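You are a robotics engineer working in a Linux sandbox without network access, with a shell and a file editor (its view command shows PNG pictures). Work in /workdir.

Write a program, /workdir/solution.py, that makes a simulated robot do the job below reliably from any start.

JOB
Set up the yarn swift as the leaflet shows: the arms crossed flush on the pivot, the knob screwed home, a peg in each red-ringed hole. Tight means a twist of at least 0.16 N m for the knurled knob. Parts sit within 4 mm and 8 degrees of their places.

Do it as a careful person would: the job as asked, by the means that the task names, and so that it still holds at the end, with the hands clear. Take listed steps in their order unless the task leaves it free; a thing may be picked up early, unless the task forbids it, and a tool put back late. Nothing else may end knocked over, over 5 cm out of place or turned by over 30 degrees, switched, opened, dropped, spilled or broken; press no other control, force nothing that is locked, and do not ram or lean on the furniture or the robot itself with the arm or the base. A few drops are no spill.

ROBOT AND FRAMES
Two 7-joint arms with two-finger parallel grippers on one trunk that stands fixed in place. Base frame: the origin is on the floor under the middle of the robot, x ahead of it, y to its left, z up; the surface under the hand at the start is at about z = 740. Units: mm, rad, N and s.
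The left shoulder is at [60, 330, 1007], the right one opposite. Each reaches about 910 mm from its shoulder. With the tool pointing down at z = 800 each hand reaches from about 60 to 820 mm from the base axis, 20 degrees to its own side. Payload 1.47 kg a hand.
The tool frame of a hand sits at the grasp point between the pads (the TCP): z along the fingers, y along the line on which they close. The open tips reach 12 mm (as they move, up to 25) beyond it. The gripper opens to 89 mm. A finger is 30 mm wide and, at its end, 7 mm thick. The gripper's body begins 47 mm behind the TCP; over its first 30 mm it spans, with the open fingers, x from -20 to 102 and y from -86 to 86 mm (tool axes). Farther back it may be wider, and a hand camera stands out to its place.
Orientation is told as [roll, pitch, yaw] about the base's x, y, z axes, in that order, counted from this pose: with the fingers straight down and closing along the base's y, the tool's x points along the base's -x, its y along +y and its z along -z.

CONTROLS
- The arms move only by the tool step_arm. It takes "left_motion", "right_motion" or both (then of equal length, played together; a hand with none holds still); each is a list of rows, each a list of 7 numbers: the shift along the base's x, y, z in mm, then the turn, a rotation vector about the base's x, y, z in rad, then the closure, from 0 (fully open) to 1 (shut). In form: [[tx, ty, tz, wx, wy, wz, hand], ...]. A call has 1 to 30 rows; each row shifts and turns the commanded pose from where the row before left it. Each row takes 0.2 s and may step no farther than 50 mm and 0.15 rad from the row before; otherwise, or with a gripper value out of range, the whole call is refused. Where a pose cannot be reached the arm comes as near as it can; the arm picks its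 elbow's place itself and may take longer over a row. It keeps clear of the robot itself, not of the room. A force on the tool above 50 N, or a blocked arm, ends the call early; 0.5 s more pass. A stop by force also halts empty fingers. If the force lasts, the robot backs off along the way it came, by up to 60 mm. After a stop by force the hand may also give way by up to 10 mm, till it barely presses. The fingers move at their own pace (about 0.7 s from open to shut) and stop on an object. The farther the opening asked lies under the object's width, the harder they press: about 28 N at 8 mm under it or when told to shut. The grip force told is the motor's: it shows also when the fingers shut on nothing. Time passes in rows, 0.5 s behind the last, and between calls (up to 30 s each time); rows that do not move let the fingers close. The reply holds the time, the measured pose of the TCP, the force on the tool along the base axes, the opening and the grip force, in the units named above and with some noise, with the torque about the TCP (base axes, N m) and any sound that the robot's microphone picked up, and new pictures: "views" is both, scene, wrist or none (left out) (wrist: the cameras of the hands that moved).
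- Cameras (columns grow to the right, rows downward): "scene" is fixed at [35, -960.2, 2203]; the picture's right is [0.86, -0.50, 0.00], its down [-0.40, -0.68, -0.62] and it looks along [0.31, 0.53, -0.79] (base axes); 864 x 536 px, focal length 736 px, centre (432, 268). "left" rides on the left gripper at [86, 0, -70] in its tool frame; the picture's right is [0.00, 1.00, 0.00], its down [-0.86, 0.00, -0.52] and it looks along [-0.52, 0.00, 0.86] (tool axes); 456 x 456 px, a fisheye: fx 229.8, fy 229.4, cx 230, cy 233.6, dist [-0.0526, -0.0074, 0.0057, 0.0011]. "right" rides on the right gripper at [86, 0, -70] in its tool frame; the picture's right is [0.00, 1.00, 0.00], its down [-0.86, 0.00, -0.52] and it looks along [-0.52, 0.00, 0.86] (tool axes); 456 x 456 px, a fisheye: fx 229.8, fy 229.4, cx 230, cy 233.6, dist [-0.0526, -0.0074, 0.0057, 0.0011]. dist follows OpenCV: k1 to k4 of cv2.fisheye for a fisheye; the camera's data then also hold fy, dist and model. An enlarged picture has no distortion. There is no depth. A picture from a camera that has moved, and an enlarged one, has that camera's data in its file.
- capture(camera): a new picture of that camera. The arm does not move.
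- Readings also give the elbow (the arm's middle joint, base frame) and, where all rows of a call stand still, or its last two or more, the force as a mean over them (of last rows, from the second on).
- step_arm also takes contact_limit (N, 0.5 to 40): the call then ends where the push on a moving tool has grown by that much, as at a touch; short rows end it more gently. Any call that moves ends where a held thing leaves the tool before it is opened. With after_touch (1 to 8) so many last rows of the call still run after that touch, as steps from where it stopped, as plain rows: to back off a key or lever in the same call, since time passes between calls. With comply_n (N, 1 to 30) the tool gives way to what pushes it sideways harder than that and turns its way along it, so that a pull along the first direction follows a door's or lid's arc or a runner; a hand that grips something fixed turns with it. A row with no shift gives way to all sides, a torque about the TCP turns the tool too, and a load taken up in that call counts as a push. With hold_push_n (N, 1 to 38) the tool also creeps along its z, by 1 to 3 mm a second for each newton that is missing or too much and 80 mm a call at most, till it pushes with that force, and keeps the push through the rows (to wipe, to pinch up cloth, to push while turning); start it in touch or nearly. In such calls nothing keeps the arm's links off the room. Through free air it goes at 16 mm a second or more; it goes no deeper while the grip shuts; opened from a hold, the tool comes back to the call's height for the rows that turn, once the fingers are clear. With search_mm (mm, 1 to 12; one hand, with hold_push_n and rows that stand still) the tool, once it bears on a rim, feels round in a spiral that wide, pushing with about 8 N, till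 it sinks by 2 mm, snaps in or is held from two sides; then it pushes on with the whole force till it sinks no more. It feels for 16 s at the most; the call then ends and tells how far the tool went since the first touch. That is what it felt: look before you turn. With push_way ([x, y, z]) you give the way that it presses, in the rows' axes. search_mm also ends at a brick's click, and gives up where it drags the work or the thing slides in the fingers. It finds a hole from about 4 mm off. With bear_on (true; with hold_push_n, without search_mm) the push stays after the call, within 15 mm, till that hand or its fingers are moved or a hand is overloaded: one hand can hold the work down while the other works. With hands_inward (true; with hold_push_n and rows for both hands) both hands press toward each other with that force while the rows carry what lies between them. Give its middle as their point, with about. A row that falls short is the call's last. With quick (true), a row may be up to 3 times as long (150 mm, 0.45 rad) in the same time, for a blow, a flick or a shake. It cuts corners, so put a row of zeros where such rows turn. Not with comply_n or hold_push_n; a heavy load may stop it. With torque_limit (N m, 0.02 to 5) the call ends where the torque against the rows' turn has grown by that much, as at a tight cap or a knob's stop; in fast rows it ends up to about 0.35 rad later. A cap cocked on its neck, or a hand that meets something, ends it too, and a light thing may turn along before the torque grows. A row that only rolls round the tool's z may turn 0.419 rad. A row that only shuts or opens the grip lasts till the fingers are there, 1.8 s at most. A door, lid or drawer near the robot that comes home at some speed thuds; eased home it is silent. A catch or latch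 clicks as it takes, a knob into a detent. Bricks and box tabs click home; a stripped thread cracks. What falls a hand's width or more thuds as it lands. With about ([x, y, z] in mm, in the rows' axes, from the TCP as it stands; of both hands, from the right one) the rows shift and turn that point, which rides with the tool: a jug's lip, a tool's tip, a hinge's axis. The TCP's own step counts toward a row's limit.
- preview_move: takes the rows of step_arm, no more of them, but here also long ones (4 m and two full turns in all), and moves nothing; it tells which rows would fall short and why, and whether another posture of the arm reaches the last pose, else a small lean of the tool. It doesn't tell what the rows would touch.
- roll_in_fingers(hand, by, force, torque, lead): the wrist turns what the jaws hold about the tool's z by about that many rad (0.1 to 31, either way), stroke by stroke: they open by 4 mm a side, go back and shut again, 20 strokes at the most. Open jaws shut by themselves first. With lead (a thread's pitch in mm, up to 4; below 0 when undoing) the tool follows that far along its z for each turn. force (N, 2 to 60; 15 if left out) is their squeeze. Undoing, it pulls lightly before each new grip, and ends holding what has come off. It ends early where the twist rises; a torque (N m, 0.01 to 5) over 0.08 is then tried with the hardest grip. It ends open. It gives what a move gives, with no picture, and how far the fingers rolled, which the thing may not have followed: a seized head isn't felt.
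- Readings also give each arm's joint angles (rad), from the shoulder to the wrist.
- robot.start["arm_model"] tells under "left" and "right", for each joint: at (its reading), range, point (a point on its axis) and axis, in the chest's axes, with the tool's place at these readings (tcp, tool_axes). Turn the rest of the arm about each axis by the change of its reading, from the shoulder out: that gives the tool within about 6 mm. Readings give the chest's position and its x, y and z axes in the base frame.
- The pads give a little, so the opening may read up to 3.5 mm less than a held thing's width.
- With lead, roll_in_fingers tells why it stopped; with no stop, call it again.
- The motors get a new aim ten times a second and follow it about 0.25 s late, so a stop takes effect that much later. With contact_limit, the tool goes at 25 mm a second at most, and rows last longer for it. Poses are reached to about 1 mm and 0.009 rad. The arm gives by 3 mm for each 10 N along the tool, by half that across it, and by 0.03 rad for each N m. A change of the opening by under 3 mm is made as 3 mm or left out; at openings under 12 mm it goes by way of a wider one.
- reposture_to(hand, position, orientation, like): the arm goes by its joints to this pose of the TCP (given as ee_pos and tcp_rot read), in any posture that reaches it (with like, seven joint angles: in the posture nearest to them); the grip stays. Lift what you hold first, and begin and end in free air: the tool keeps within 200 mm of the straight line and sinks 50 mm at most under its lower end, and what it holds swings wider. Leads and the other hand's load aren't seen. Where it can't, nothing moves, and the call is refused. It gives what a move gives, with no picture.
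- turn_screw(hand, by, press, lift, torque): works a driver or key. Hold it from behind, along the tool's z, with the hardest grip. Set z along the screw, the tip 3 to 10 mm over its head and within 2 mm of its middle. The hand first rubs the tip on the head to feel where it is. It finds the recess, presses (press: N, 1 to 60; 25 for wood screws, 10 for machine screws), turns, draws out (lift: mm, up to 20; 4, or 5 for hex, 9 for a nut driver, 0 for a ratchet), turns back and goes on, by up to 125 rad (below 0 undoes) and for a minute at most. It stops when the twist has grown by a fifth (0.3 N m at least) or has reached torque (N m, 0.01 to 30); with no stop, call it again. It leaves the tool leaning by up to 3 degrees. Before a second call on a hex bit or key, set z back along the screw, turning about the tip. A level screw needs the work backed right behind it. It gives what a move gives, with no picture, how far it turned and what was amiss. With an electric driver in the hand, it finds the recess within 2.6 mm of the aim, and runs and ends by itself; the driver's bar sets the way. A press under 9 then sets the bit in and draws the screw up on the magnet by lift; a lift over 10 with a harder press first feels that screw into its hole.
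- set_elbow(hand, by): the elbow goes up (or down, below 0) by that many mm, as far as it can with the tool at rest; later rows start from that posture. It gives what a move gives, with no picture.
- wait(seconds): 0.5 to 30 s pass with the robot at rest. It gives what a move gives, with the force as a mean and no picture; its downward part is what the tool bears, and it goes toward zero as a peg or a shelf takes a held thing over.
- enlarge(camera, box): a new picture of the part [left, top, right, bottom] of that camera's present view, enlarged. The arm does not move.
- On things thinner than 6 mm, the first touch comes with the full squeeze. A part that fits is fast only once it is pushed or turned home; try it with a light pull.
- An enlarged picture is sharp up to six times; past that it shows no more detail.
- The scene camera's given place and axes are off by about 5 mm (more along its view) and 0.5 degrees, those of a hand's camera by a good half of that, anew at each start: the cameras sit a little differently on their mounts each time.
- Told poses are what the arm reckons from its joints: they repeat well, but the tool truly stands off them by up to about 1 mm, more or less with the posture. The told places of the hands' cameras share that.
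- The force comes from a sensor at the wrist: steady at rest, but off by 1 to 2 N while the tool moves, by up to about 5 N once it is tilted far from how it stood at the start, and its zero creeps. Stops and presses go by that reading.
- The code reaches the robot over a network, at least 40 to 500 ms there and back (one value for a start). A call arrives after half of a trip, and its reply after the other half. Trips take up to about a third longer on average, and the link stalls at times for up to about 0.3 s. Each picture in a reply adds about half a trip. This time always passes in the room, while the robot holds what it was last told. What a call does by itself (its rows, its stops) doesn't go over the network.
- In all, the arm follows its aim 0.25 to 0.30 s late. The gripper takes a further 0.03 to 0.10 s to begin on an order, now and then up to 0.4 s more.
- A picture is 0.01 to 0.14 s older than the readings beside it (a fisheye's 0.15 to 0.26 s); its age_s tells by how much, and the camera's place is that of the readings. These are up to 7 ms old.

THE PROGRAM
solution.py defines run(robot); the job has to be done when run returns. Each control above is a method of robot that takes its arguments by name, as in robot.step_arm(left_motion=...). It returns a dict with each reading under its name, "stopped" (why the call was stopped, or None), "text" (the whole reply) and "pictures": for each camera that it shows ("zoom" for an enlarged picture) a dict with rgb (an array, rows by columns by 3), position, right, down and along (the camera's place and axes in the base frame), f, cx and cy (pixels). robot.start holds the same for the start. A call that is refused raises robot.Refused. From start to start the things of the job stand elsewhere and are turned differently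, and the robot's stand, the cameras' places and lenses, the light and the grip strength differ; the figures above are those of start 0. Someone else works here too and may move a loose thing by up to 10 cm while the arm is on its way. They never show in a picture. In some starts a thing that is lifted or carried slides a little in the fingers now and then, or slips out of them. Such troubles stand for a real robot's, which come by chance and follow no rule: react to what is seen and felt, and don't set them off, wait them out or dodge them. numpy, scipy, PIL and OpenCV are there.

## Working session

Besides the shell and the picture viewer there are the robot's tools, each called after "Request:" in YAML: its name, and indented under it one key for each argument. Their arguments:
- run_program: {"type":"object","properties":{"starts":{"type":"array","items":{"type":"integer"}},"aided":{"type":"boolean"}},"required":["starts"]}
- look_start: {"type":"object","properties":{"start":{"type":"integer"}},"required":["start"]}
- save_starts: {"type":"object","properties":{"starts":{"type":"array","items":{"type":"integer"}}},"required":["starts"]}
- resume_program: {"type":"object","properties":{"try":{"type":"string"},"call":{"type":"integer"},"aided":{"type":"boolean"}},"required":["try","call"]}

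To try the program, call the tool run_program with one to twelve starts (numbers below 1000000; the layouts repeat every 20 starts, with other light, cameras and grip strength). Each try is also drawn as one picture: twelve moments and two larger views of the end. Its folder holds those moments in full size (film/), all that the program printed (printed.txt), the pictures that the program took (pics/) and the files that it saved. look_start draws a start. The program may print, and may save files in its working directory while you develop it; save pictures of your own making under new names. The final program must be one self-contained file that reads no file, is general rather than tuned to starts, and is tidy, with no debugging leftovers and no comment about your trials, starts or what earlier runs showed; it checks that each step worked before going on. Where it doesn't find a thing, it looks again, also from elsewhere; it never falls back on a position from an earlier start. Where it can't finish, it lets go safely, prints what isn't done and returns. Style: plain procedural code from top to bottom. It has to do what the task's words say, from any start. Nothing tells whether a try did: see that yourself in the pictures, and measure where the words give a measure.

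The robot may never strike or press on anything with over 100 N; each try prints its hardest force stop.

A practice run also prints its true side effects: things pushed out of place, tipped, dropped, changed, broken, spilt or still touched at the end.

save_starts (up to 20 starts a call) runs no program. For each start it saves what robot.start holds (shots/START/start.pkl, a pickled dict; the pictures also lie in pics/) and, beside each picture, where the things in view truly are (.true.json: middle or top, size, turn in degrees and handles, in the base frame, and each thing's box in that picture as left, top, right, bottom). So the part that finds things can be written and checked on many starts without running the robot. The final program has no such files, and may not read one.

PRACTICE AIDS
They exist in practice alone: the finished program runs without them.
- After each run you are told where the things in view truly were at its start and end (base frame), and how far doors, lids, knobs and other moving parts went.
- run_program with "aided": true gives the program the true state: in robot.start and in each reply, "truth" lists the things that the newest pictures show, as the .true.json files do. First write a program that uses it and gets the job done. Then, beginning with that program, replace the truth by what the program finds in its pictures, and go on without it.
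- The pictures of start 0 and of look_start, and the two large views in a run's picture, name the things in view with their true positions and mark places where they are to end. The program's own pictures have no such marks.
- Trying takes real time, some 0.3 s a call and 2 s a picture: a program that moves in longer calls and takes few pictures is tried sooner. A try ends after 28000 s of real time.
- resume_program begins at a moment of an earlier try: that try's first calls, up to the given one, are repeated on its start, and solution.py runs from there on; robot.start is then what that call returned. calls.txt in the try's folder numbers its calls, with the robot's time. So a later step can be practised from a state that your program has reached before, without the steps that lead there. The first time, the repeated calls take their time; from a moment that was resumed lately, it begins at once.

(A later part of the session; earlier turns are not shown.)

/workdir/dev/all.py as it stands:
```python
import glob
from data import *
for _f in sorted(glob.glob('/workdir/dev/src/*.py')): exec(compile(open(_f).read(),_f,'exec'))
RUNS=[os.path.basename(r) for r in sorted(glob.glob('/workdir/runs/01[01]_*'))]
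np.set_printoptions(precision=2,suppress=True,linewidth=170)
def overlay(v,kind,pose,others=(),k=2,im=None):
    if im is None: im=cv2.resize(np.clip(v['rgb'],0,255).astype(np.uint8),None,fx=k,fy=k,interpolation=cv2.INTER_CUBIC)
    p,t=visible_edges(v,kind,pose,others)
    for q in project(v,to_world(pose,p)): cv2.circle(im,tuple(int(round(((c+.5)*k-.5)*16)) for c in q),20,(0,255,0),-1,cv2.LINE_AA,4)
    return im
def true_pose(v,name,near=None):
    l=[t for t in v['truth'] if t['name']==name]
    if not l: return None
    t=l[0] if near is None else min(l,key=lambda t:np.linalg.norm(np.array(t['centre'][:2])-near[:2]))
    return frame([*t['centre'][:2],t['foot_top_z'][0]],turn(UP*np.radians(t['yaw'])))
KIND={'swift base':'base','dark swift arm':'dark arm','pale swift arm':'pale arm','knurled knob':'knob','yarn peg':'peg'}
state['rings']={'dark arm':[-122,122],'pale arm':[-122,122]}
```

Request:
run_program:
  starts: [24,25,26,27,28,30,31,32,34,37,38,39]

```text
start 24: the program ran to its end; ended at 445 s after 238 calls; force stops 0; side effects: none; picture: runs/019_start24/film.png
truly, at the start (base frame, mm): swift base middle [475.0, -150.0, 781.0], turned -53.0 degrees; dark swift arm middle [505.0, 112.0, 749.0], turned 4.0 degrees; pale swift arm middle [561.0, 213.0, 749.0], turned -4.0 degrees; yarn peg middle [316.0, -364.0, 800.0], turned -91.0 degrees; yarn peg middle [368.0, -364.0, 800.0], turned -91.0 degrees; yarn peg middle [420.0, -365.0, 800.0], turned -91.0 degrees; yarn peg middle [472.0, -365.0, 800.0], turned -91.0 degrees; knurled knob middle [562.0, -322.0, 751.0], turned 92.0 degrees; peg holder middle [394.0, -364.0, 750.0], turned -91.0 degrees; leaflet middle [814.0, -83.0, 873.0], turned -92.0 degrees
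truly, at the end (base frame, mm): swift base middle [475.0, -150.0, 781.0], turned -53.0 degrees; dark swift arm middle [475.0, -150.0, 799.0], turned -30.0 degrees; pale swift arm middle [474.0, -150.0, 799.0], turned -121.0 degrees; yarn peg middle [412.0, -255.0, 848.0], turned -161.0 degrees; yarn peg middle [580.0, -211.0, 848.0], turned -32.0 degrees; yarn peg middle [368.0, -89.0, 848.0], turned 1.0 degrees; yarn peg middle [537.0, -46.0, 848.0], turned -133.0 degrees; knurled knob middle [475.0, -150.0, 820.0], turned 133.0 degrees; felt carrot middle [363.0, 719.0, 798.0], turned -90.0 degrees; felt carrot middle [363.0, 775.0, 798.0], turned -90.0 degrees; basket handle middle [363.0, 560.0, 757.0], turned -90.0 degrees; carrot holder middle [363.0, 775.0, 750.0], turned -90.0 degrees; yellow picket middle [462.0, 774.0, 791.0], turned -90.0 degrees; basket base middle [513.0, 585.0, 816.0], turned -90.0 degrees; yellow picket middle [506.0, 774.0, 791.0], turned -90.0 degrees; peg holder middle [394.0, -364.0, 750.0], turned -91.0 degrees
The yarn swift is set up.

start 25: the program ran to its end; ended at 730 s after 331 calls; force stops 0; side effects: none; picture: runs/019_start25/film.png
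truly, at the start (base frame, mm): swift base middle [638.0, 85.0, 781.0], turned 37.0 degrees; dark swift arm middle [530.0, 289.0, 749.0], turned -5.0 degrees; pale swift arm middle [589.0, 392.0, 749.0], turned 0.0 degrees; yarn peg middle [465.0, -207.0, 800.0], turned -83.0 degrees; yarn peg middle [517.0, -201.0, 800.0], turned -83.0 degrees; yarn peg middle [568.0, -194.0, 800.0], turned -83.0 degrees; yarn peg middle [620.0, -188.0, 800.0], turned -83.0 degrees; knurled knob middle [376.0, -98.0, 751.0], turned -51.0 degrees; peg holder middle [543.0, -198.0, 750.0], turned -83.0 degrees; knob nut middle [408.0, 488.0, 752.0], turned -90.0 degrees
truly, at the end (base frame, mm): 
Trouble: the dark arm slipped out of the fingers.
Trouble: the dark arm and its place could not be made out.
Trouble: the dark arm and its place could not be made out.
Trouble: the dark arm and its place could not be made out.
Trouble: the dark arm and its place could not be made out.
Trouble: there is no place to put the dark arm down.
Giving up: still in trouble after 6 attempts.
Trouble: there is no place to put the dark arm down.
Not done: 1 dark arm not in place, 1 pale arm not in place, 4 peg not in place, 1 knob not in place, the knob not tightened.

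start 26: the program ran to its end; ended at 579 s after 349 calls; force stops 0; side effects: none; picture: runs/019_start26/film.png
truly, at the start (base frame, mm): swift base middle [596.0, 72.0, 781.0], turned 162.0 degrees; dark swift arm middle [655.0, 244.0, 749.0], turned -8.0 degrees; pale swift arm middle [740.0, 385.0, 749.0], turned 174.0 degrees; yarn peg middle [499.0, -137.0, 800.0], turned -81.0 degrees; yarn peg middle [550.0, -129.0, 800.0], turned -81.0 degrees; yarn peg middle [602.0, -121.0, 800.0], turned -81.0 degrees; yarn peg middle [653.0, -113.0, 800.0], turned -81.0 degrees; knurled knob middle [758.0, -197.0, 751.0], turned 5.0 degrees; knob nut middle [508.0, 488.0, 752.0], turned -90.0 degrees
truly, at the end (base frame, mm): swift base middle [596.0, 72.0, 781.0], turned 162.0 degrees; dark swift arm middle [596.0, 72.0, 799.0], turned -44.0 degrees; pale swift arm middle [596.0, 72.0, 799.0], turned -135.0 degrees; yarn peg middle [682.0, 158.0, 848.0], turned -104.0 degrees; yarn peg middle [508.0, 157.0, 848.0], turned -32.0 degrees; yarn peg middle [509.0, -13.0, 848.0], turned -123.0 degrees; yarn peg middle [683.0, -13.0, 848.0], turned -52.0 degrees; knurled knob middle [596.0, 72.0, 820.0], turned 28.0 degrees; knob nut middle [508.0, 550.0, 752.0], turned -90.0 degrees; basket handle middle [513.0, 710.0, 757.0], turned -90.0 degrees; knob nut middle [508.0, 488.0, 752.0], turned -90.0 degrees
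The yarn swift is set up.

start 27: the program ran to its end; ended at 450 s after 238 calls; force stops 0; side effects: none; picture: runs/019_start27/film.png
truly, at the start (base frame, mm): swift base middle [646.0, -89.0, 781.0], turned -30.0 degrees; dark swift arm middle [572.0, 131.0, 749.0], turned 1.0 degrees; pale swift arm middle [553.0, 211.0, 749.0], turned 4.0 degrees; yarn peg middle [464.0, -275.0, 800.0], turned -102.0 degrees; yarn peg middle [515.0, -286.0, 800.0], turned -102.0 degrees; yarn peg middle [566.0, -297.0, 800.0], turned -102.0 degrees; yarn peg middle [616.0, -308.0, 800.0], turned -102.0 degrees; knurled knob middle [698.0, -281.0, 751.0], turned 80.0 degrees; peg holder middle [540.0, -291.0, 750.0], turned -102.0 degrees; knob nut middle [458.0, 338.0, 752.0], turned -90.0 degrees; knob nut middle [458.0, 400.0, 752.0], turned -90.0 degrees; basket hoop middle [618.0, 380.0, 747.0], turned 0.0 degrees
truly, at the end (base frame, mm): swift base middle [646.0, -89.0, 781.0], turned -30.0 degrees; dark swift arm middle [646.0, -89.0, 799.0], turned 45.0 degrees; pale swift arm middle [646.0, -89.0, 799.0], turned -45.0 degrees; yarn peg middle [732.0, -2.0, 848.0], turned -102.0 degrees; yarn peg middle [560.0, -175.0, 848.0], turned -147.0 degrees; yarn peg middle [732.0, -175.0, 848.0], turned -38.0 degrees; yarn peg middle [560.0, -3.0, 848.0], turned -33.0 degrees; knurled knob middle [646.0, -89.0, 820.0], turned 104.0 degrees; felt carrot middle [463.0, 719.0, 798.0], turned -90.0 degrees; felt carrot middle [463.0, 775.0, 798.0], turned -90.0 degrees; basket handle middle [463.0, 560.0, 757.0], turned -90.0 degrees; carrot holder middle [463.0, 775.0, 750.0], turned -90.0 degrees; knob nut middle [458.0, 400.0, 752.0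], turned -90.0 degrees; yellow picket middle [562.0, 774.0, 791.0], turned -90.0 degrees
The yarn swift is set up.

start 28: the program ran to its end; ended at 482 s after 242 calls; force stops 0; side effects: none; picture: runs/019_start28/film.png
truly, at the start (base frame, mm): swift base middle [449.0, -82.0, 781.0], turned -59.0 degrees; dark swift arm middle [462.0, 193.0, 749.0], turned 1.0 degrees; pale swift arm middle [521.0, 281.0, 749.0], turned 6.0 degrees; yarn peg middle [359.0, -309.0, 800.0], turned -81.0 degrees; yarn peg middle [411.0, -301.0, 800.0], turned -81.0 degrees; yarn peg middle [462.0, -293.0, 800.0], turned -81.0 degrees; yarn peg middle [513.0, -285.0, 800.0], turned -81.0 degrees; knurled knob middle [604.0, -105.0, 751.0], turned -163.0 degrees; peg holder middle [436.0, -297.0, 750.0], turned -81.0 degrees; knob nut middle [358.0, 388.0, 752.0], turned -90.0 degrees; basket hoop middle [518.0, 430.0, 747.0], turned 0.0 degrees; knob nut middle [358.0, 450.0, 752.0], turned -90.0 degrees
truly, at the end (base frame, mm): swift base middle [449.0, -82.0, 781.0], turned -59.0 degrees; dark swift arm middle [449.0, -82.0, 799.0], turned 46.0 degrees; pale swift arm middle [449.0, -82.0, 799.0], turned -44.0 degrees; yarn peg middle [364.0, -170.0, 848.0], turned -139.0 degrees; yarn peg middle [537.0, -167.0, 848.0], turned -145.0 degrees; yarn peg middle [362.0, 2.0, 848.0], turned -75.0 degrees; yarn peg middle [534.0, 6.0, 848.0], turned -121.0 degrees; knurled knob middle [449.0, -82.0, 820.0], turned -153.0 degrees; felt carrot middle [363.0, 769.0, 798.0], turned -90.0 degrees; basket handle middle [363.0, 610.0, 757.0], turned -90.0 degrees; felt carrot middle [363.0, 825.0, 798.0], turned -90.0 degrees; knob nut middle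 [358.0, 450.0, 752.0], turned -90.0 degrees; carrot holder middle [363.0, 825.0, 750.0], turned -90.0 degrees; knob nut middle [358.0, 388.0, 752.0], turned -90.0 degrees; yellow picket middle [462.0, 824.0, 791.0], turned -90.0 degrees; basket base middle [513.0, 635.0, 816.0], turned -90.0 degrees
The yarn swift is set up.

start 30: the program ran to its end; ended at 796 s after 367 calls; force stops 0; side effects: none; picture: runs/019_start30/film.png
truly, at the start (base frame, mm): swift base middle [595.0, 38.0, 781.0], turned -128.0 degrees; dark swift arm middle [592.0, 251.0, 749.0], turned -3.0 degrees; pale swift arm middle [567.0, 337.0, 749.0], turned -171.0 degrees; yarn peg middle [515.0, -154.0, 800.0], turned -91.0 degrees; yarn peg middle [567.0, -154.0, 800.0], turned -91.0 degrees; yarn peg middle [619.0, -155.0, 800.0], turned -91.0 degrees; yarn peg middle [671.0, -155.0, 800.0], turned -91.0 degrees; knurled knob middle [750.0, -189.0, 751.0], turned -126.0 degrees; peg holder middle [593.0, -154.0, 750.0], turned -91.0 degrees; knob nut middle [458.0, 438.0, 752.0], turned -90.0 degrees; knob nut middle [458.0, 500.0, 752.0], turned -90.0 degrees; basket hoop middle [618.0, 480.0, 747.0], turned 0.0 degrees
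truly, at the end (base frame, mm): 
Trouble: the pale arm slipped out of the fingers.
Trouble: the pale arm and its place could not be made out.
Trouble: the pale arm and its place could not be made out.
Trouble: the pale arm and its place could not be made out.
Trouble: the pale arm and its place could not be made out.
Trouble: the pale arm and its place could not be made out.
Giving up: still in trouble after 6 attempts.
Not done: 1 pale arm not in place, 4 peg not in place, 1 knob not in place, the knob not tightened.

start 31: the program ran to its end; ended at 514 s after 231 calls; force stops 0; side effects: none; picture: runs/019_start31/film.png
truly, at the start (base frame, mm): swift base middle [578.0, 55.0, 781.0], turned 64.0 degrees; dark swift arm middle [514.0, 208.0, 749.0], turned -4.0 degrees; pale swift arm middle [670.0, 379.0, 749.0], turned 162.0 degrees; yarn peg middle [483.0, -97.0, 800.0], turned -90.0 degrees; yarn peg middle [535.0, -97.0, 800.0], turned -90.0 degrees; yarn peg middle [587.0, -97.0, 800.0], turned -90.0 degrees; yarn peg middle [639.0, -97.0, 800.0], turned -90.0 degrees; knurled knob middle [656.0, -171.0, 751.0], turned -16.0 degrees; knob nut middle [408.0, 488.0, 752.0], turned -90.0 degrees
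truly, at the end (base frame, mm): swift base middle [578.0, 55.0, 781.0], turned 64.0 degrees; dark swift arm middle [578.0, 54.0, 799.0], turned 34.0 degrees; pale swift arm middle [578.0, 54.0, 799.0], turned 125.0 degrees; yarn peg middle [678.0, 123.0, 848.0], turned -133.0 degrees; yarn peg middle [477.0, -15.0, 848.0], turned -111.0 degrees; yarn peg middle [509.0, 155.0, 848.0], turned -67.0 degrees; yarn peg middle [647.0, -46.0, 848.0], turned -93.0 degrees; knurled knob middle [578.0, 55.0, 820.0], turned 104.0 degrees; knob nut middle [408.0, 550.0, 752.0], turned -90.0 degrees; basket handle middle [413.0, 710.0, 757.0], turned -90.0 degrees; knob nut middle [408.0, 488.0, 752.0], turned -90.0 degrees; felt carrot middle [413.0, 869.0, 798.0], turned -90.0 degrees; felt carrot middle [413.0, 925.0, 798.0], turned -90.0 degrees
The yarn swift is set up.

start 32: the program ran to its end; ended at 488 s after 251 calls; force stops 0; side effects: none; picture: runs/019_start32/film.png
truly, at the start (base frame, mm): swift base middle [548.0, 367.0, 781.0], turned -159.0 degrees; dark swift arm middle [301.0, 635.0, 749.0], turned -144.0 degrees; pale swift arm middle [447.0, 550.0, 749.0], turned 39.0 degrees; yarn peg middle [614.0, 215.0, 800.0], turned -48.0 degrees; yarn peg middle [653.0, 250.0, 800.0], turned -48.0 degrees; yarn peg middle [691.0, 285.0, 800.0], turned -48.0 degrees; yarn peg middle [730.0, 319.0, 800.0], turned -48.0 degrees; knurled knob middle [630.0, 504.0, 751.0], turned 40.0 degrees; peg holder middle [672.0, 267.0, 750.0], turned -48.0 degrees
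truly, at the end (base frame, mm): swift base middle [548.0, 367.0, 781.0], turned -159.0 degrees; dark swift arm middle [548.0, 367.0, 799.0], turned -179.0 degrees; pale swift arm middle [548.0, 367.0, 799.0], turned 90.0 degrees; yarn peg middle [426.0, 366.0, 848.0], turned -11.0 degrees; yarn peg middle [548.0, 489.0, 848.0], turned -102.0 degrees; yarn peg middle [548.0, 245.0, 848.0], turned -101.0 degrees; yarn peg middle [670.0, 369.0, 848.0], turned 42.0 degrees; knurled knob middle [548.0, 367.0, 820.0], turned 33.0 degrees; knob nut middle [120.0, 669.0, 752.0], turned -45.0 degrees; knob nut middle [76.0, 713.0, 752.0], turned -45.0 degrees; basket hoop middle [203.0, 812.0, 747.0], turned 45.0 degrees
The yarn swift is set up.

start 34: the program ran to its end; ended at 678 s after 306 calls; force stops 0; side effects: none; picture: runs/019_start34/film.png
truly, at the start (base frame, mm): swift base middle [641.0, -174.0, 781.0], turned 118.0 degrees; dark swift arm middle [583.0, 0.0, 749.0], turned -9.0 degrees; pale swift arm middle [557.0, 148.0, 749.0], turned -1.0 degrees; yarn peg middle [563.0, -397.0, 800.0], turned -74.0 degrees; yarn peg middle [613.0, -383.0, 800.0], turned -74.0 degrees; yarn peg middle [663.0, -369.0, 800.0], turned -74.0 degrees; yarn peg middle [713.0, -354.0, 800.0], turned -74.0 degrees; knurled knob middle [780.0, -394.0, 751.0], turned 0.0 degrees; knob nut middle [458.0, 288.0, 752.0], turned -90.0 degrees; peg holder middle [638.0, -376.0, 750.0], turned -74.0 degrees; knob nut middle [458.0, 350.0, 752.0], turned -90.0 degrees; basket hoop middle [618.0, 330.0, 747.0], turned 0.0 degrees
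truly, at the end (base frame, mm): swift base middle [641.0, -174.0, 781.0], turned 118.0 degrees; dark swift arm middle [641.0, -174.0, 799.0], turned 45.0 degrees; pale swift arm middle [641.0, -174.0, 799.0], turned -45.0 degrees; yarn peg middle [555.0, -260.0, 848.0], turned -103.0 degrees; yarn peg middle [555.0, -87.0, 848.0], turned -34.0 degrees; yarn peg middle [728.0, -260.0, 848.0], turned -38.0 degrees; yarn peg middle [727.0, -87.0, 848.0], turned -55.0 degrees; knurled knob middle [641.0, -174.0, 820.0], turned 41.0 degrees; felt carrot middle [463.0, 669.0, 798.0], turned -90.0 degrees; felt carrot middle [463.0, 725.0, 798.0], turned -90.0 degrees; basket handle middle [463.0, 510.0, 757.0], turned -90.0 degrees; carrot holder middle [463.0, 725.0, 750.0], turned -90.0 degrees; yellow picket middle [562.0, 724.0, 791.0], turned -90.0 degrees
Trouble: no clear way for the hand.
Trouble: the fingers met something on their way down.
The yarn swift is set up.

start 37: the program ran to its end; ended at 508 s after 302 calls; force stops 0; side effects: none; picture: runs/019_start37/film.png
truly, at the start (base frame, mm): swift base middle [461.0, -203.0, 781.0], turned -89.0 degrees; dark swift arm middle [474.0, 60.0, 749.0], turned -1.0 degrees; pale swift arm middle [485.0, 178.0, 749.0], turned 179.0 degrees; yarn peg middle [353.0, -340.0, 800.0], turned -87.0 degrees; yarn peg middle [405.0, -337.0, 800.0], turned -87.0 degrees; yarn peg middle [457.0, -335.0, 800.0], turned -87.0 degrees; yarn peg middle [509.0, -332.0, 800.0], turned -87.0 degrees; knurled knob middle [590.0, -151.0, 751.0], turned -12.0 degrees; peg holder middle [431.0, -336.0, 750.0], turned -87.0 degrees; leaflet middle [802.0, -41.0, 873.0], turned -85.0 degrees
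truly, at the end (base frame, mm): swift base middle [461.0, -203.0, 781.0], turned -89.0 degrees; dark swift arm middle [461.0, -203.0, 799.0], turned -51.0 degrees; pale swift arm middle [460.0, -203.0, 799.0], turned -141.0 degrees; yarn peg middle [366.0, -280.0, 848.0], turned -152.0 degrees; yarn peg middle [538.0, -298.0, 848.0], turned -62.0 degrees; yarn peg middle [555.0, -126.0, 848.0], turned -128.0 degrees; yarn peg middle [384.0, -108.0, 848.0], turned -40.0 degrees; knurled knob middle [461.0, -203.0, 820.0], turned 64.0 degrees; felt carrot middle [363.0, 669.0, 798.0], turned -90.0 degrees; felt carrot middle [363.0, 725.0, 798.0], turned -90.0 degrees; basket handle middle [363.0, 510.0, 757.0], turned -90.0 degrees; carrot holder middle [363.0, 725.0, 750.0], turned -90.0 degrees; yellow picket middle [462.0, 724.0, 791.0], turned -90.0 degrees; yellow picket middle [506.0, 724.0, 791.0], turned -90.0 degrees; basket base middle [513.0, 535.0, 816.0], turned -90.0 degrees; knob nut middle [358.0, 350.0, 752.0], turned -90.0 degrees
The yarn swift is set up.

start 38: the program ran to its end; ended at 669 s after 331 calls; force stops 0; side effects: none; picture: runs/019_start38/film.png
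truly, at the start (base frame, mm): swift base middle [721.0, -114.0, 781.0], turned 9.0 degrees; dark swift arm middle [621.0, 134.0, 749.0], turned -179.0 degrees; pale swift arm middle [650.0, 245.0, 749.0], turned -165.0 degrees; yarn peg middle [491.0, -364.0, 800.0], turned -90.0 degrees; yarn peg middle [543.0, -363.0, 800.0], turned -90.0 degrees; yarn peg middle [595.0, -363.0, 800.0], turned -90.0 degrees; yarn peg middle [647.0, -363.0, 800.0], turned -90.0 degrees; knurled knob middle [496.0, -292.0, 751.0], turned -125.0 degrees; knob nut middle [508.0, 338.0, 752.0], turned -90.0 degrees; knob nut middle [508.0, 400.0, 752.0], turned -90.0 degrees; peg holder middle [569.0, -363.0, 750.0], turned -90.0 degrees; basket hoop middle [668.0, 380.0, 747.0], turned 0.0 degrees
truly, at the end (base frame, mm): swift base middle [721.0, -114.0, 781.0], turned 9.0 degrees; dark swift arm middle [721.0, -114.0, 799.0], turned -137.0 degrees; pale swift arm middle [722.0, -114.0, 799.0], turned 133.0 degrees; yarn peg middle [810.0, -30.0, 848.0], turned -94.0 degrees; yarn peg middle [805.0, -204.0, 848.0], turned -150.0 degrees; yarn peg middle [639.0, -24.0, 848.0], turned -34.0 degrees; yarn peg middle [633.0, -198.0, 848.0], turned -57.0 degrees; knurled knob middle [721.0, -114.0, 820.0], turned -42.0 degrees; felt carrot middle [513.0, 719.0, 798.0], turned -90.0 degrees; felt carrot middle [513.0, 775.0, 798.0], turned -90.0 degrees; basket handle middle [513.0, 560.0, 757.0], turned -90.0 degrees; carrot holder middle [513.0, 775.0, 750.0], turned -90.0 degrees
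Trouble: the pale arm slipped out of the fingers.
Trouble: the peg slipped out of the fingers.
614s relayed peg
The yarn swift is set up.

start 39: the program ran to its end; ended at 809 s after 504 calls; force stops 0; side effects: none; picture: runs/019_start39/film.png
truly, at the start (base frame, mm): swift base middle [715.0, -182.0, 781.0], turned 112.0 degrees; dark swift arm middle [633.0, 135.0, 749.0], turned 2.0 degrees; pale swift arm middle [650.0, 224.0, 749.0], turned -4.0 degrees; yarn peg middle [497.0, -355.0, 800.0], turned -93.0 degrees; yarn peg middle [549.0, -357.0, 800.0], turned -93.0 degrees; yarn peg middle [601.0, -360.0, 800.0], turned -93.0 degrees; yarn peg middle [653.0, -363.0, 800.0], turned -93.0 degrees; knurled knob middle [804.0, -332.0, 751.0], turned -118.0 degrees; peg holder middle [575.0, -359.0, 750.0], turned -93.0 degrees; knob nut middle [508.0, 338.0, 752.0], turned -90.0 degrees; knob nut middle [508.0, 400.0, 752.0], turned -90.0 degrees
truly, at the end (base frame, mm): swift base middle [715.0, -182.0, 781.0], turned 111.0 degrees; dark swift arm middle [714.0, -182.0, 799.0], turned 43.0 degrees; pale swift arm middle [714.0, -181.0, 799.0], turned -47.0 degrees; yarn peg middle [803.0, -98.0, 848.0], turned -102.0 degrees; yarn peg middle [798.0, -271.0, 848.0], turned -80.0 degrees; yarn peg middle [626.0, -265.0, 848.0], turned 165.0 degrees; yarn peg middle [631.0, -92.0, 848.0], turned -148.0 degrees; knurled knob middle [715.0, -182.0, 820.0], turned -143.0 degrees; felt carrot middle [513.0, 719.0, 798.0], turned -90.0 degrees; felt carrot middle [513.0, 775.0, 798.0], turned -90.0 degrees; basket handle middle [513.0, 560.0, 757.0], turned -90.0 degrees; carrot holder middle [513.0, 775.0, 750.0], turned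 -90.0 degrees
Trouble: no loose peg was found.
Trouble: the peg does not sit right.
Trouble: no loose peg was found.
Not done: 4 peg not in place.
```

```bash
cd /workdir
cat dev/show.py; grep -v steer runs/019_start25/log.txt | cut -c1-190 | head -90
```

```text
from all import *
import sys,pickle
run=glob.glob(f'/workdir/runs/{sys.argv[1]}*')[0]; G=pickle.load(open(run+'/log.pkl','rb')); ims=[]
for a in sys.argv[3:]:
    if a[0]=='w': ims.append(cv2.resize(G['finds'][int(a[1:])]['rgb'],None,fx=2,fy=2)); continue
    f=G['fits'][int(a)]; v=dict(f['view']); v['rgb']=v['rgb'].astype(np.float32); state['rings']=f['rings']
    ims.append(overlay(v,f['kind'],f['pose'],f['others']))
sheet(ims,min(len(ims),int(sys.argv[2])),size=min(800,1600//int(sys.argv[2])))
49s  find base 0 views to 10 [(0.96, 638, 91)]
49s  find dark arm 0 views to 10 [(0.83, 530, 292), (0.52, 599, 286)]
49s  find dark arm 25 views to 10 [(0.28, 548, 280), (0.21, 605, 280)]
49s  find dark arm 50 views to 10 [(0.18, 554, 277), (0.18, 614, 277)]
49s  find dark arm 68 views to 10 [(0.15, 554, 280), (0.14, 671, 271)]
49s  find pale arm 0 views to 10 [(0.92, 587, 394), (0.61, 656, 394)]
49s  find peg 7 views to 10 [(0.97, 518, -197), (0.96, 569, -191)]
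49s  find peg 7 views to 10 [(0.96, 569, -191), (0.96, 620, -185)]
49s  find peg 7 views to 10 [(0.96, 620, -185), (0.96, 467, -203)]
49s  find peg 7 views to 10 [(0.96, 467, -203), (0.54, 434, 313)]
49s  find knob 0 views to 10 [(0.8, 383, -92), (0.52, 821, 115)]
49s  find knob 15 views to 10 [(0.6, 812, 118), (0.55, 386, -92)]
49s  find knob 72 views to 10 [(0.32, 806, 82), (0.25, 761, 151)]
49s  find base 0 views to 10 [(0.96, 638, 91)]
49s  find leaflet 0 views to 10 [(0.91, 740, 748), (0.68, 791, 85)]
49s survey 10 [638.0, 91.0] [('dark arm', False, 530, 292, 740), ('pale arm', False, 587, 394, 740), ('peg', False, 518, -197, 747), ('peg', False, 569, -191, 747), ('peg', False, 620, -185,
65s  fit 0 base  0.85 d [-0.47, -4.79, 2.5] [0.03, 0.18, 0.0] at [637.37, 86.23, 742.5]
68s  fit 1 base  0.84 d [0.99, -0.2, 0.11] [0.07, -0.07, 0.0] at [638.42, 86.09, 742.61]
73s  fit 2 base  0.89 d [0.2, -1.21, -0.77] [-0.15, -0.24, -0.0] at [638.83, 84.76, 741.84]
73s calibrate right base True [0.38, -0.16, 2.5]
87s  fit 3 base  0.81 d [-3.43, -1.95, -8.46] [0.07, 0.05, 0.0] at [634.69, 82.93, 731.54]
91s  fit 4 base  0.88 d [0.84, 6.62, 0.25] [0.01, -0.13, -0.0] at [635.64, 89.56, 731.79]
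96s  fit 5 base  0.87 d [6.2, 0.65, 0.09] [-0.12, -0.12, 0.0] at [641.94, 90.11, 731.89]
96s calibrate left base True [1.77, 0.38, -9.43]
96s cross 45.0
103s  fit 6 dark arm  0.93 d [-0.74, 2.12, -0.21] [-0.05, 0.03, 0.31] at [530.53, 289.83, 739.79]
113s pick True dark arm left lean (0, 0) w 32.0 F 27.8 twist -0.01
116s  stop left stopped in row 10 (left hand): the held thing left the tool; the comma [563.6, 102.1, 863.0]
116s TROUBLE in go the dark arm slipped out of the fingers [563.6, 102.1, 863.0]
160s  find base 0 views to 22 [(0.99, 641, 85)]
160s  find dark arm 0 views to 22 [(0.98, 545, 208), (0.44, 572, 226)]
160s  find pale arm 0 views to 22 [(0.97, 593, 391), (0.64, 659, 391)]
160s  find peg 7 views to 22 [(1.0, 467, -206), (1.0, 518, -200)]
160s  find peg 7 views to 22 [(1.0, 467, -206), (0.99, 569, -191)]
160s  find peg 7 views to 22 [(0.99, 569, -191), (0.99, 620, -185)]
160s  find peg 7 views to 22 [(0.99, 620, -185), (0.2, 140, -650)]
160s  find knob 0 views to 22 [(0.84, 383, -92), (0.5, 824, 118)]
160s  find knob 15 views to 22 [(0.64, 386, -92), (0.6, 815, 115)]
160s  find knob 72 views to 22 [(0.4, 815, 70), (0.32, 776, 124)]
160s  find base 0 views to 22 [(0.99, 641, 85)]
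160s  find leaflet 0 views to 22 [(0.82, 743, 748), (0.55, 797, 82)]
160s survey 12 [641.0, 85.0] [('dark arm', True, 545, 208, 740), ('pale arm', False, 593, 391, 740), ('peg', False, 518, -200, 747), ('peg', False, 467, -206, 747), ('peg', False, 569, -191,
160s cross 45.0
177s  fit 7 dark arm  0.65 d [-3.87, -1.9, 0.98] [0.11, 0.16, -0.67] at [542.82, 204.25, 740.98]
177s  fit 8 dark arm  0.53 d [-4.14, -1.44, 2.06] [-7.85, 13.57, 0.28] at [527.59, 191.38, 740.58]
177s  fit 9 dark arm  0.7 d [13.28, -2.11, -0.54] [5.39, 6.78, -0.98] at [542.04, 205.48, 741.0]
177s  fit 10 dark arm  0.7 d [11.22, -2.1, 1.0] [5.27, 0.13, -0.67] at [542.11, 205.48, 741.08]
177s  fit 11 dark arm  0.68 d [8.74, -1.75, 2.09] [-5.84, -6.7, -1.0] at [543.74, 202.79, 740.99]
177s  fit 12 dark arm  0.57 d [5.61, -1.15, -3.69] [-3.15, 2.84, 1.28] at [536.87, 199.84, 735.31]
177s  fit 13 dark arm  0.68 d [0.82, -1.73, 1.22] [-6.25, 14.08, 0.12] at [543.85, 202.76, 740.93]
177s  fit 14 dark arm  0.68 d [-1.66, -1.74, 1.19] [-6.13, 6.79, -0.29] at [543.82, 202.77, 740.96]
177s  fit 15 dark arm  0.68 d [-3.93, -1.74, 0.88] [-5.98, 0.05, -0.65] at [543.78, 202.78, 740.98]
177s  fit 16 dark arm  0.68 d [-6.14, -1.75, 0.31] [-5.84, -6.69, -0.99] at [543.75, 202.79, 741.01]
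177s  fit 17 dark arm  0.56 d [-8.94, -1.26, -7.22] [0.0, 2.43, 1.14] at [536.49, 200.64, 735.42]
177s  fit 18 dark arm  0.54 d [4.95, -1.95, 0.17] [-6.22, 13.94, 0.1] at [559.91, 213.49, 740.94]
177s  fit 19 dark arm  0.54 d [2.56, -1.95, 0.64] [-6.22, 6.64, -0.29] at [559.89, 213.47, 740.92]
177s  fit 20 dark arm  0.54 d [0.31, -1.95, 0.79] [-6.17, -0.13, -0.66] at [559.86, 213.46, 740.89]
177s  fit 21 dark arm  0.54 d [-1.91, -1.95, 0.65] [-6.11, -6.97, -1.02] at [559.87, 213.46, 740.85]
177s  fit 22 dark arm  0.54 d [-4.29, -1.95, 0.23] [-6.06, -14.29, -1.42] at [559.86, 213.45, 740.83]
177s  fit 23 dark arm  0.7 d [0.03, -0.01, 0.03] [0.16, 0.01, -0.0] at [542.11, 205.52, 741.11]
188s pick True dark arm right lean (0, 0) w 32.0 F 27.3 twist -0.23
190s  fit 24 dark arm held 0.65 d [-0.23, 0.05, 1.65] [-0.42, 0.6, -0.15] at [595.08, 130.39, 837.19]
190s  fit 25 dark arm held 0.65 d [0.02, -0.01, 0.07] [-0.32, 0.05, -0.01] at [595.13, 130.35, 837.23]
190s  fit 26 dark arm held 0.65 d [-0.21, -0.0, 1.72] [-1.12, 0.64, -0.15] at [595.21, 130.28, 837.23]
190s  fit 27 dark arm held 0.65 d [0.04, -0.0, 1.7] [-1.13, 9.21, -0.07] at [595.2, 130.28, 837.22]
190s  fit 28 dark arm held 0.65 d [-0.47, -0.01, 1.69] [-1.1, -7.93, -0.24] at [595.2, 130.29, 837.24]
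190s  fit 29 dark arm held 0.65 d [0.0, -0.02, -0.01] [-0.36, -0.01, -0.01] at [595.27, 130.23, 837.25]
190s  fit 30 dark arm held 0.28 d [18.64, 1.11, -1.67] [-0.13, 6.46, 0.97] at [606.18, 144.3, 860.04]
190s  fit 31 dark arm held 0.54 d [3.06, -0.42, 1.26] [0.03, 13.1, -0.84] at [598.09, 132.18, 841.12]
190s  fit 32 dark arm held 0.34 d [-6.57, -0.14, 5.41] [-1.04, 2.96, -0.3] at [588.32, 123.03, 829.14]
190s  fit 33 dark arm held 0.25 d [3.67, 0.24, 9.1] [-0.33, -7.97, -0.49] at [596.57, 131.82, 827.97]
190s  fit 34 dark arm held 0.65 d [-2.79, 0.38, -0.19] [-1.38, 4.72, 0.71] at [595.22, 130.27, 837.24]
193s  fit 35 dark arm held 0.63 d [-0.65, 0.1, 0.68] [-0.0, -0.03, -0.15] at [594.87, 130.15, 836.88]
193s  fit 36 dark arm held 0.64 d [0.42, 0.05, 0.92] [-0.23, 0.59, -0.05] at [595.11, 130.36, 837.37]
193s  fit 37 dark arm held 0.64 d [-0.2, 0.09, 1.7] [-0.74, 0.63, -0.19] at [595.22, 130.29, 837.43]
193s  fit 38 dark arm held 0.63 d [-0.55, 0.1, 0.75] [-0.05, 8.55, -0.15] at [594.87, 130.15, 836.88]
193s  fit 39 dark arm held 0.64 d [-0.45, 0.09, 1.68] [-0.71, -7.95, -0.24] at [595.22, 130.29, 837.44]
193s  fit 40 dark arm held 0.64 d [0.01, -0.02, 0.02] [-0.24, 0.01, -0.0] at [595.27, 130.25, 837.44]
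193s  fit 41 dark arm held 0.45 d [6.36, 0.05, -0.02] [-0.56, 20.23, 0.06] at [599.89, 135.12, 845.49]
193s  fit 42 dark arm held 0.53 d [2.99, -0.4, 1.32] [0.16, 13.33, -0.81] at [598.06, 132.06, 841.18]
193s  fit 43 dark arm held 0.35 d [-7.35, 1.23, 13.73] [-0.83, 6.3, -0.84] at [587.91, 123.86, 835.45]
193s  fit 44 dark arm held 0.25 d [3.69, 0.07, 8.33] [-0.75, -8.54, -0.21] at [596.58, 131.63, 827.85]
193s  fit 45 dark arm held 0.63 d [-3.2, 0.47, -1.22] [-0.19, 3.85, 0.61] at [594.86, 130.18, 836.9]
195s  fit 46 dark arm held 0.63 d [-0.18, 0.07, 1.65] [-0.29, 0.6, -0.15] at [595.05, 131.81, 837.59]
195s  fit 47 dark arm held 0.63 d [0.01, -0.02, 0.05] [-0.24, 0.04, -0.0] at [595.1, 131.77, 837.62]
195s  fit 48 dark arm held 0.63 d [-0.17, 0.0, 1.72] [-0.94, 0.64, -0.14] at [595.17, 131.69, 837.62]
195s  fit 49 dark arm held 0.63 d [0.09, 0.03, 1.71] [-0.84, 9.22, -0.09] at [595.15, 131.72, 837.62]
195s  fit 50 dark arm held 0.63 d [-0.42, 0.01, 1.69] [-0.92, -7.94, -0.21] at [595.17, 131.69, 837.63]
195s  fit 51 dark arm held 0.63 d [0.0, -0.01, 0.02] [-0.25, 0.01, -0.01] at [595.21, 131.65, 837.64]
195s  fit 52 dark arm held 0.36 d [-1.78, 0.43, -5.24] [1.12, 8.44, -0.53] at [596.03, 133.32, 845.98]
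```

View /workdir/runs/019_start25/film.png

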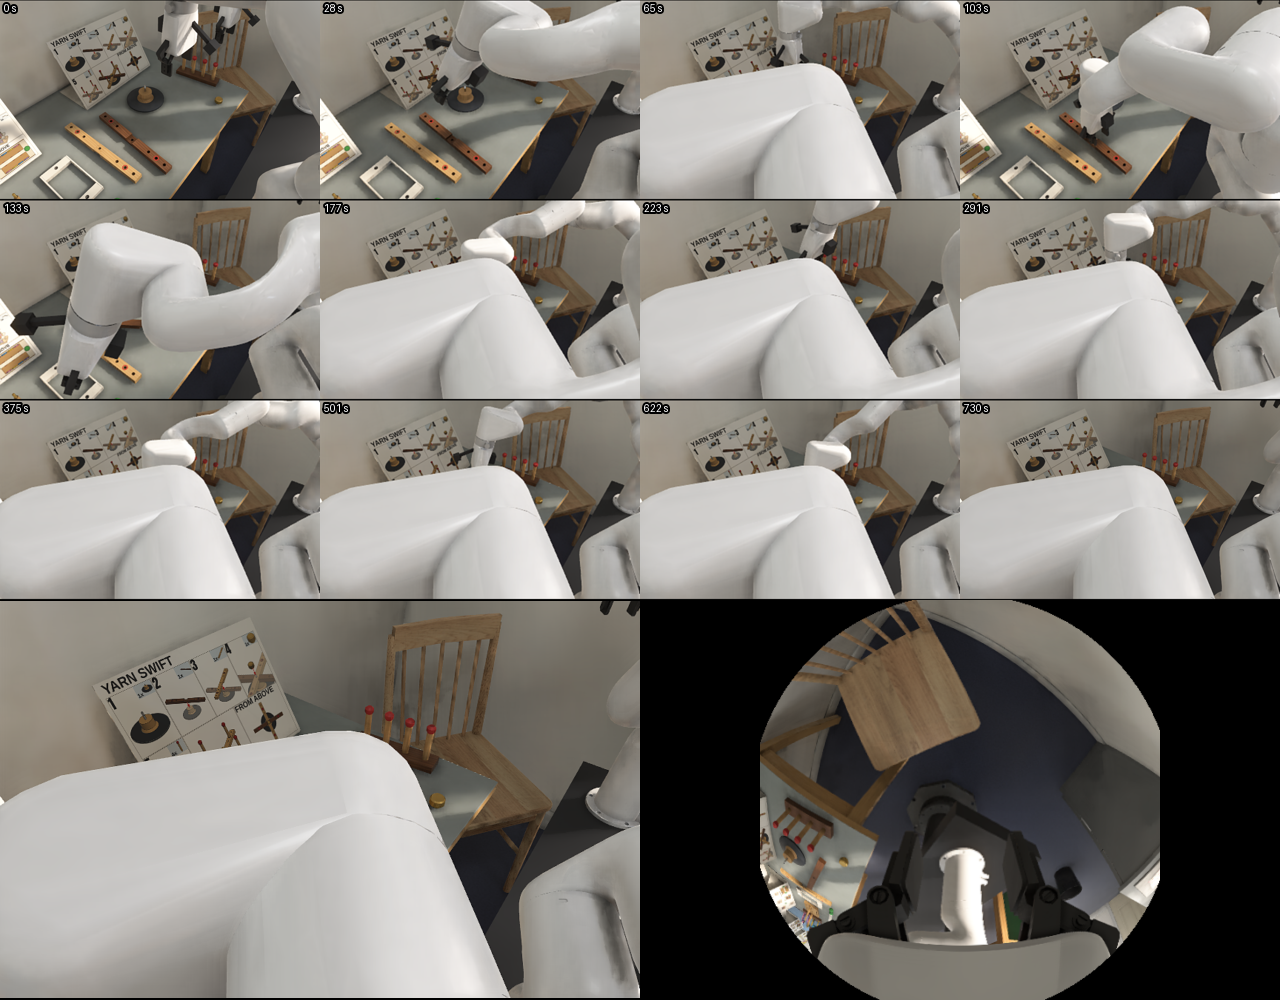

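```bash
cd /workdir/dev && sed -i 's/from all import \*/from all import */' show.py && python show.py 019_start25 4 6 23 25 w11 && cp m.png m1.png; grep -v steer ../runs/019_start30/log.txt | grep -v ' find' | cut -c1-150 | awk '/slipped/{f=1} f' | head -32
```

```text
216s TROUBLE in go the pale arm slipped out of the fingers [528.8, 323.4, 847.7]
262s survey 12 [593.0, 37.0] [('pale arm', True, 563, 298, 740), ('peg', False, 566, -152, 747), ('peg', False, 515, -152, 747), ('peg', False, 617, -
281s  fit 15 pale arm  0.72 d [-0.12, -0.39, -0.3] [-0.01, 0.07, -1.49] at [562.9, 297.59, 739.7]
281s  fit 16 pale arm  0.72 d [18.77, -0.37, -4.57] [-0.74, 14.44, -1.41] at [562.89, 297.44, 739.66]
281s  fit 17 pale arm  0.72 d [16.87, -0.37, -2.25] [-0.64, 7.09, -1.46] at [562.86, 297.44, 739.65]
281s  fit 18 pale arm  0.72 d [14.86, -0.37, -0.35] [-0.56, 0.31, -1.49] at [562.83, 297.43, 739.65]
281s  fit 19 pale arm  0.72 d [12.65, -0.37, 1.29] [-0.49, -6.47, -1.53] at [562.8, 297.42, 739.64]
281s  fit 20 pale arm  0.72 d [10.04, -0.37, 2.76] [-0.39, -13.82, -1.56] at [562.77, 297.42, 739.64]
281s  fit 21 pale arm  0.72 d [4.24, -0.37, -0.85] [-0.74, 14.44, -1.41] at [562.9, 297.44, 739.67]
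281s  fit 22 pale arm  0.72 d [1.98, -0.37, -0.45] [-0.64, 7.09, -1.46] at [562.87, 297.44, 739.66]
281s  fit 23 pale arm  0.72 d [-0.13, -0.37, -0.35] [-0.57, 0.31, -1.49] at [562.84, 297.43, 739.66]
281s  fit 24 pale arm  0.72 d [-2.24, -0.37, -0.49] [-0.48, -6.47, -1.53] at [562.81, 297.42, 739.65]
281s  fit 25 pale arm  0.72 d [-4.49, -0.37, -0.94] [-0.4, -13.82, -1.56] at [562.78, 297.42, 739.65]
281s  fit 26 pale arm  0.72 d [-10.28, -0.37, 2.87] [-0.73, 14.44, -1.41] at [562.9, 297.44, 739.68]
281s  fit 27 pale arm  0.72 d [-12.9, -0.37, 1.35] [-0.63, 7.09, -1.46] at [562.87, 297.44, 739.67]
281s  fit 28 pale arm  0.72 d [-15.13, -0.37, -0.34] [-0.56, 0.31, -1.49] at [562.84, 297.43, 739.66]
281s  fit 29 pale arm  0.72 d [-17.13, -0.37, -2.28] [-0.48, -6.47, -1.53] at [562.81, 297.43, 739.66]
281s  fit 30 pale arm  0.67 d [-16.35, -0.45, -4.58] [-0.24, -14.18, -1.54] at [565.49, 297.71, 739.05]
281s  fit 31 pale arm  0.72 d [0.0, 0.0, 0.01] [-0.06, 0.0, -0.0] at [562.84, 297.41, 739.65]
295s pick True pale arm left lean (0, 0) w 31.9 F 27.4 twist 0.17
299s  fit 32 pale arm held 0.61 d [0.25, 0.88, -2.22] [-0.06, 2.51, -0.11] at [638.8, 84.33, 830.84]
299s  fit 33 pale arm held 0.61 d [-0.01, 0.03, -0.0] [-0.01, 0.01, -0.02] at [638.81, 84.35, 830.83]
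299s  fit 34 pale arm held 0.61 d [0.24, 0.86, -2.22] [-0.18, 2.52, -0.1] at [638.78, 84.32, 830.84]
299s  fit 35 pale arm held 0.61 d [-0.09, 0.86, -2.25] [-0.19, 11.09, -0.09] at [638.78, 84.31, 830.83]
299s  fit 36 pale arm held 0.61 d [0.57, 0.86, -2.13] [-0.17, -6.05, -0.11] at [638.77, 84.32, 830.84]
299s  fit 37 pale arm held 0.61 d [0.0, 0.04, -0.02] [0.02, -0.02, -0.02] at [638.79, 84.33, 830.84]
299s  fit 38 pale arm held 0.27 d [2.59, 0.66, -10.32] [-0.35, 9.89, 0.16] at [644.56, 78.69, 841.06]
299s  fit 39 pale arm held 0.61 d [-0.43, 0.86, -2.22] [-0.22, 19.68, -0.07] at [638.78, 84.31, 830.83]
299s  fit 40 pale arm held 0.39 d [-3.47, 1.01, -0.0] [0.19, -0.77, -0.28] at [633.5, 89.48, 824.4]
299s  fit 41 pale arm held 0.24 d [-2.95, -0.24, -4.01] [-0.2, 8.59, -0.03] at [624.82, 96.22, 809.2]
299s  fit 42 pale arm held 0.61 d [-0.0, 0.04, 0.03] [0.05, 0.03, -0.02] at [638.79, 84.33, 830.84]
302s  fit 43 pale arm held 0.6 d [0.2, 0.96, -2.24] [-0.06, 2.48, -0.16] at [638.12, 84.19, 832.96]
```

View /workdir/dev/m1.png

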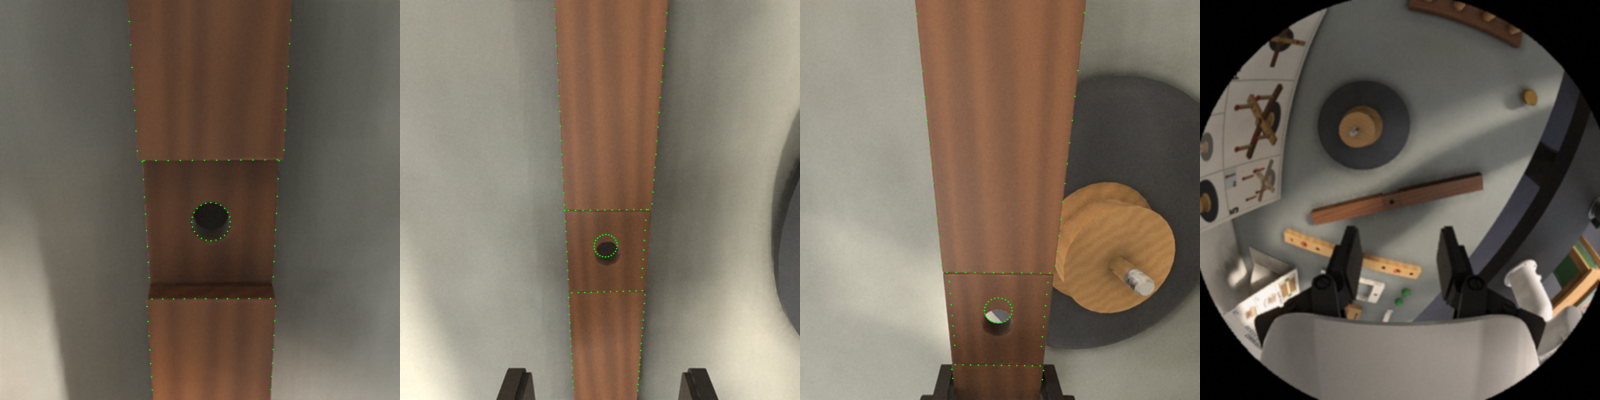

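```bash
cd /workdir/dev && python show.py 019_start30 4 31 33 w11 w10 && cp m.png m1.png; grep -v steer ../runs/019_start38/log.txt | grep -v ' find' | grep -E 'pick|TROUBLE|survey|relay|lower|sits|stop' | cut -c1-230 ; grep -n -B3 -A3 'left the tool' ../runs/019_start25/calls.txt | cut -c1-300 | head -20
```

```text
43s survey 10 [722.0, -113.0] [('dark arm', False, 620, 136, 740), ('pale arm', False, 647, 247, 740), ('peg', False, 545, -362, 747), ('peg', False, 494, -362, 747), ('peg', False, 596, -362, 747), ('peg', False, 647, -362, 747),
113s pick True dark arm right lean (0.2, 0) w 32.0 F 28.2 twist -0.76
130s  stop right stopped in row 26 (right hand): the force on the tool changed by as mu [690.9, -146.2, 818.4]
130s  lower True at [0.24, -0.34, 0.07] F [0.1, 0.2, 0.0]
134s sits dark arm True
147s  stop right stopped in row 7 (right hand): the held thing left the tool; the comma [602.7, 232.6, 814.2]
147s TROUBLE in go the pale arm slipped out of the fingers [602.7, 232.6, 814.2]
191s survey 12 [719.0, -110.0] [('pale arm', True, 650, 247, 740), ('peg', False, 596, -362, 747), ('peg', False, 545, -362, 747), ('peg', False, 647, -362, 747), ('peg', False, 491, -362, 747), ('knob', False, 497, -287, 740)]
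214s pick True pale arm right lean (0.6, 0) w 32.0 F 28.2 twist -0.56
236s  stop right stopped in row 4 (right hand): the force on the tool changed by as muc [688.1, -79.6, 828.3]
236s  lower False at [0.22, 0.27, 10.03] F [0.1, -0.3, 0.4]
240s  stop right stopped in row 10 (right hand): the force on the tool changed by as mu [687.9, -79.6, 819.6]
240s  lower True at [0.02, 0.27, 1.33] F [0.1, 0.1, 0.6]
244s sits pale arm True
261s pick True knob right lean (-0.3, 0) w 34.0 F 28.0 twist 1.07
276s  stop right stopped in row 6 (right hand): the force on the tool changed by as muc [719.1, -112.6, 846.1]
276s  lower True at [-0.43, 0.16, 1.03] F [-0.1, 0.2, -0.2]
279s sits knob True
409s  stop right stopped in row 7 (right hand): the torque grew by the amount asked; th [721.1, -114.9, 836.8]
422s sits knob True
445s pick True peg right lean (0.6, 0) w 21.6 F 27.6 twist 1.18
463s  stop right stopped in row 17 (right hand): the force on the tool changed by as mu [801.4, -29.4, 900.6]
463s  lower True at [-0.54, 0.0, -1.59] F [0.6, 0.6, 0.9]
466s sits peg True
480s pick True peg right lean (0, 0) w 21.6 F 27.5 twist 0.06
481s  stop right stopped in row 4 (right hand): the held thing left the tool; the comma [601.0, -294.3, 895.0]
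481s TROUBLE in go the peg slipped out of the fingers [601.0, -294.3, 895.0]
522s survey 12 [722.0, -113.0] [('peg', False, 596, -362, 747), ('peg', False, 542, -362, 747), ('peg', True, 642, -332, 747)]
543s pick True peg right lean (0, 0) w 21.6 F 27.8 twist 0.07
555s  stop right stopped in row 15 (right hand): the force on the tool changed by as mu [636.4, -26.3, 903.3]
555s  lower True at [0.36, 0.34, -1.67] F [0.3, 0.1, 1.1]
558s sits peg True
571s pick True peg right lean (0.4, 0) w 21.6 F 28.0 twist 1.84
586s  stop right stopped in row 17 (right hand): the force on the tool changed by as mu [804.4, -201.8, 901.9]
586s  lower True at [0.37, -0.03, -1.85] F [0.5, 0.0, 1.3]
590s sits peg True
603s pick True peg right lean (1.57, 47) w 16.0 F 28.2 twist 1.21
611s  stop right stopped in row 15 (right hand): the force on the tool changed by as mu [721.1, -364.0, 767.5]
611s  lower True at [0.52, -0.02, -0.23] F [0.5, 0.2, 0.5]
614s relayed peg
630s pick True peg right lean (-0.8, 0) w 21.6 F 28.5 twist -1.84
649s  stop right stopped in row 15 (right hand): the force on the tool changed by as mu [622.6, -188.7, 899.6]
649s  lower True at [0.44, -0.77, -1.84] F [0.6, 0.5, 1.4]
653s sits peg True
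```

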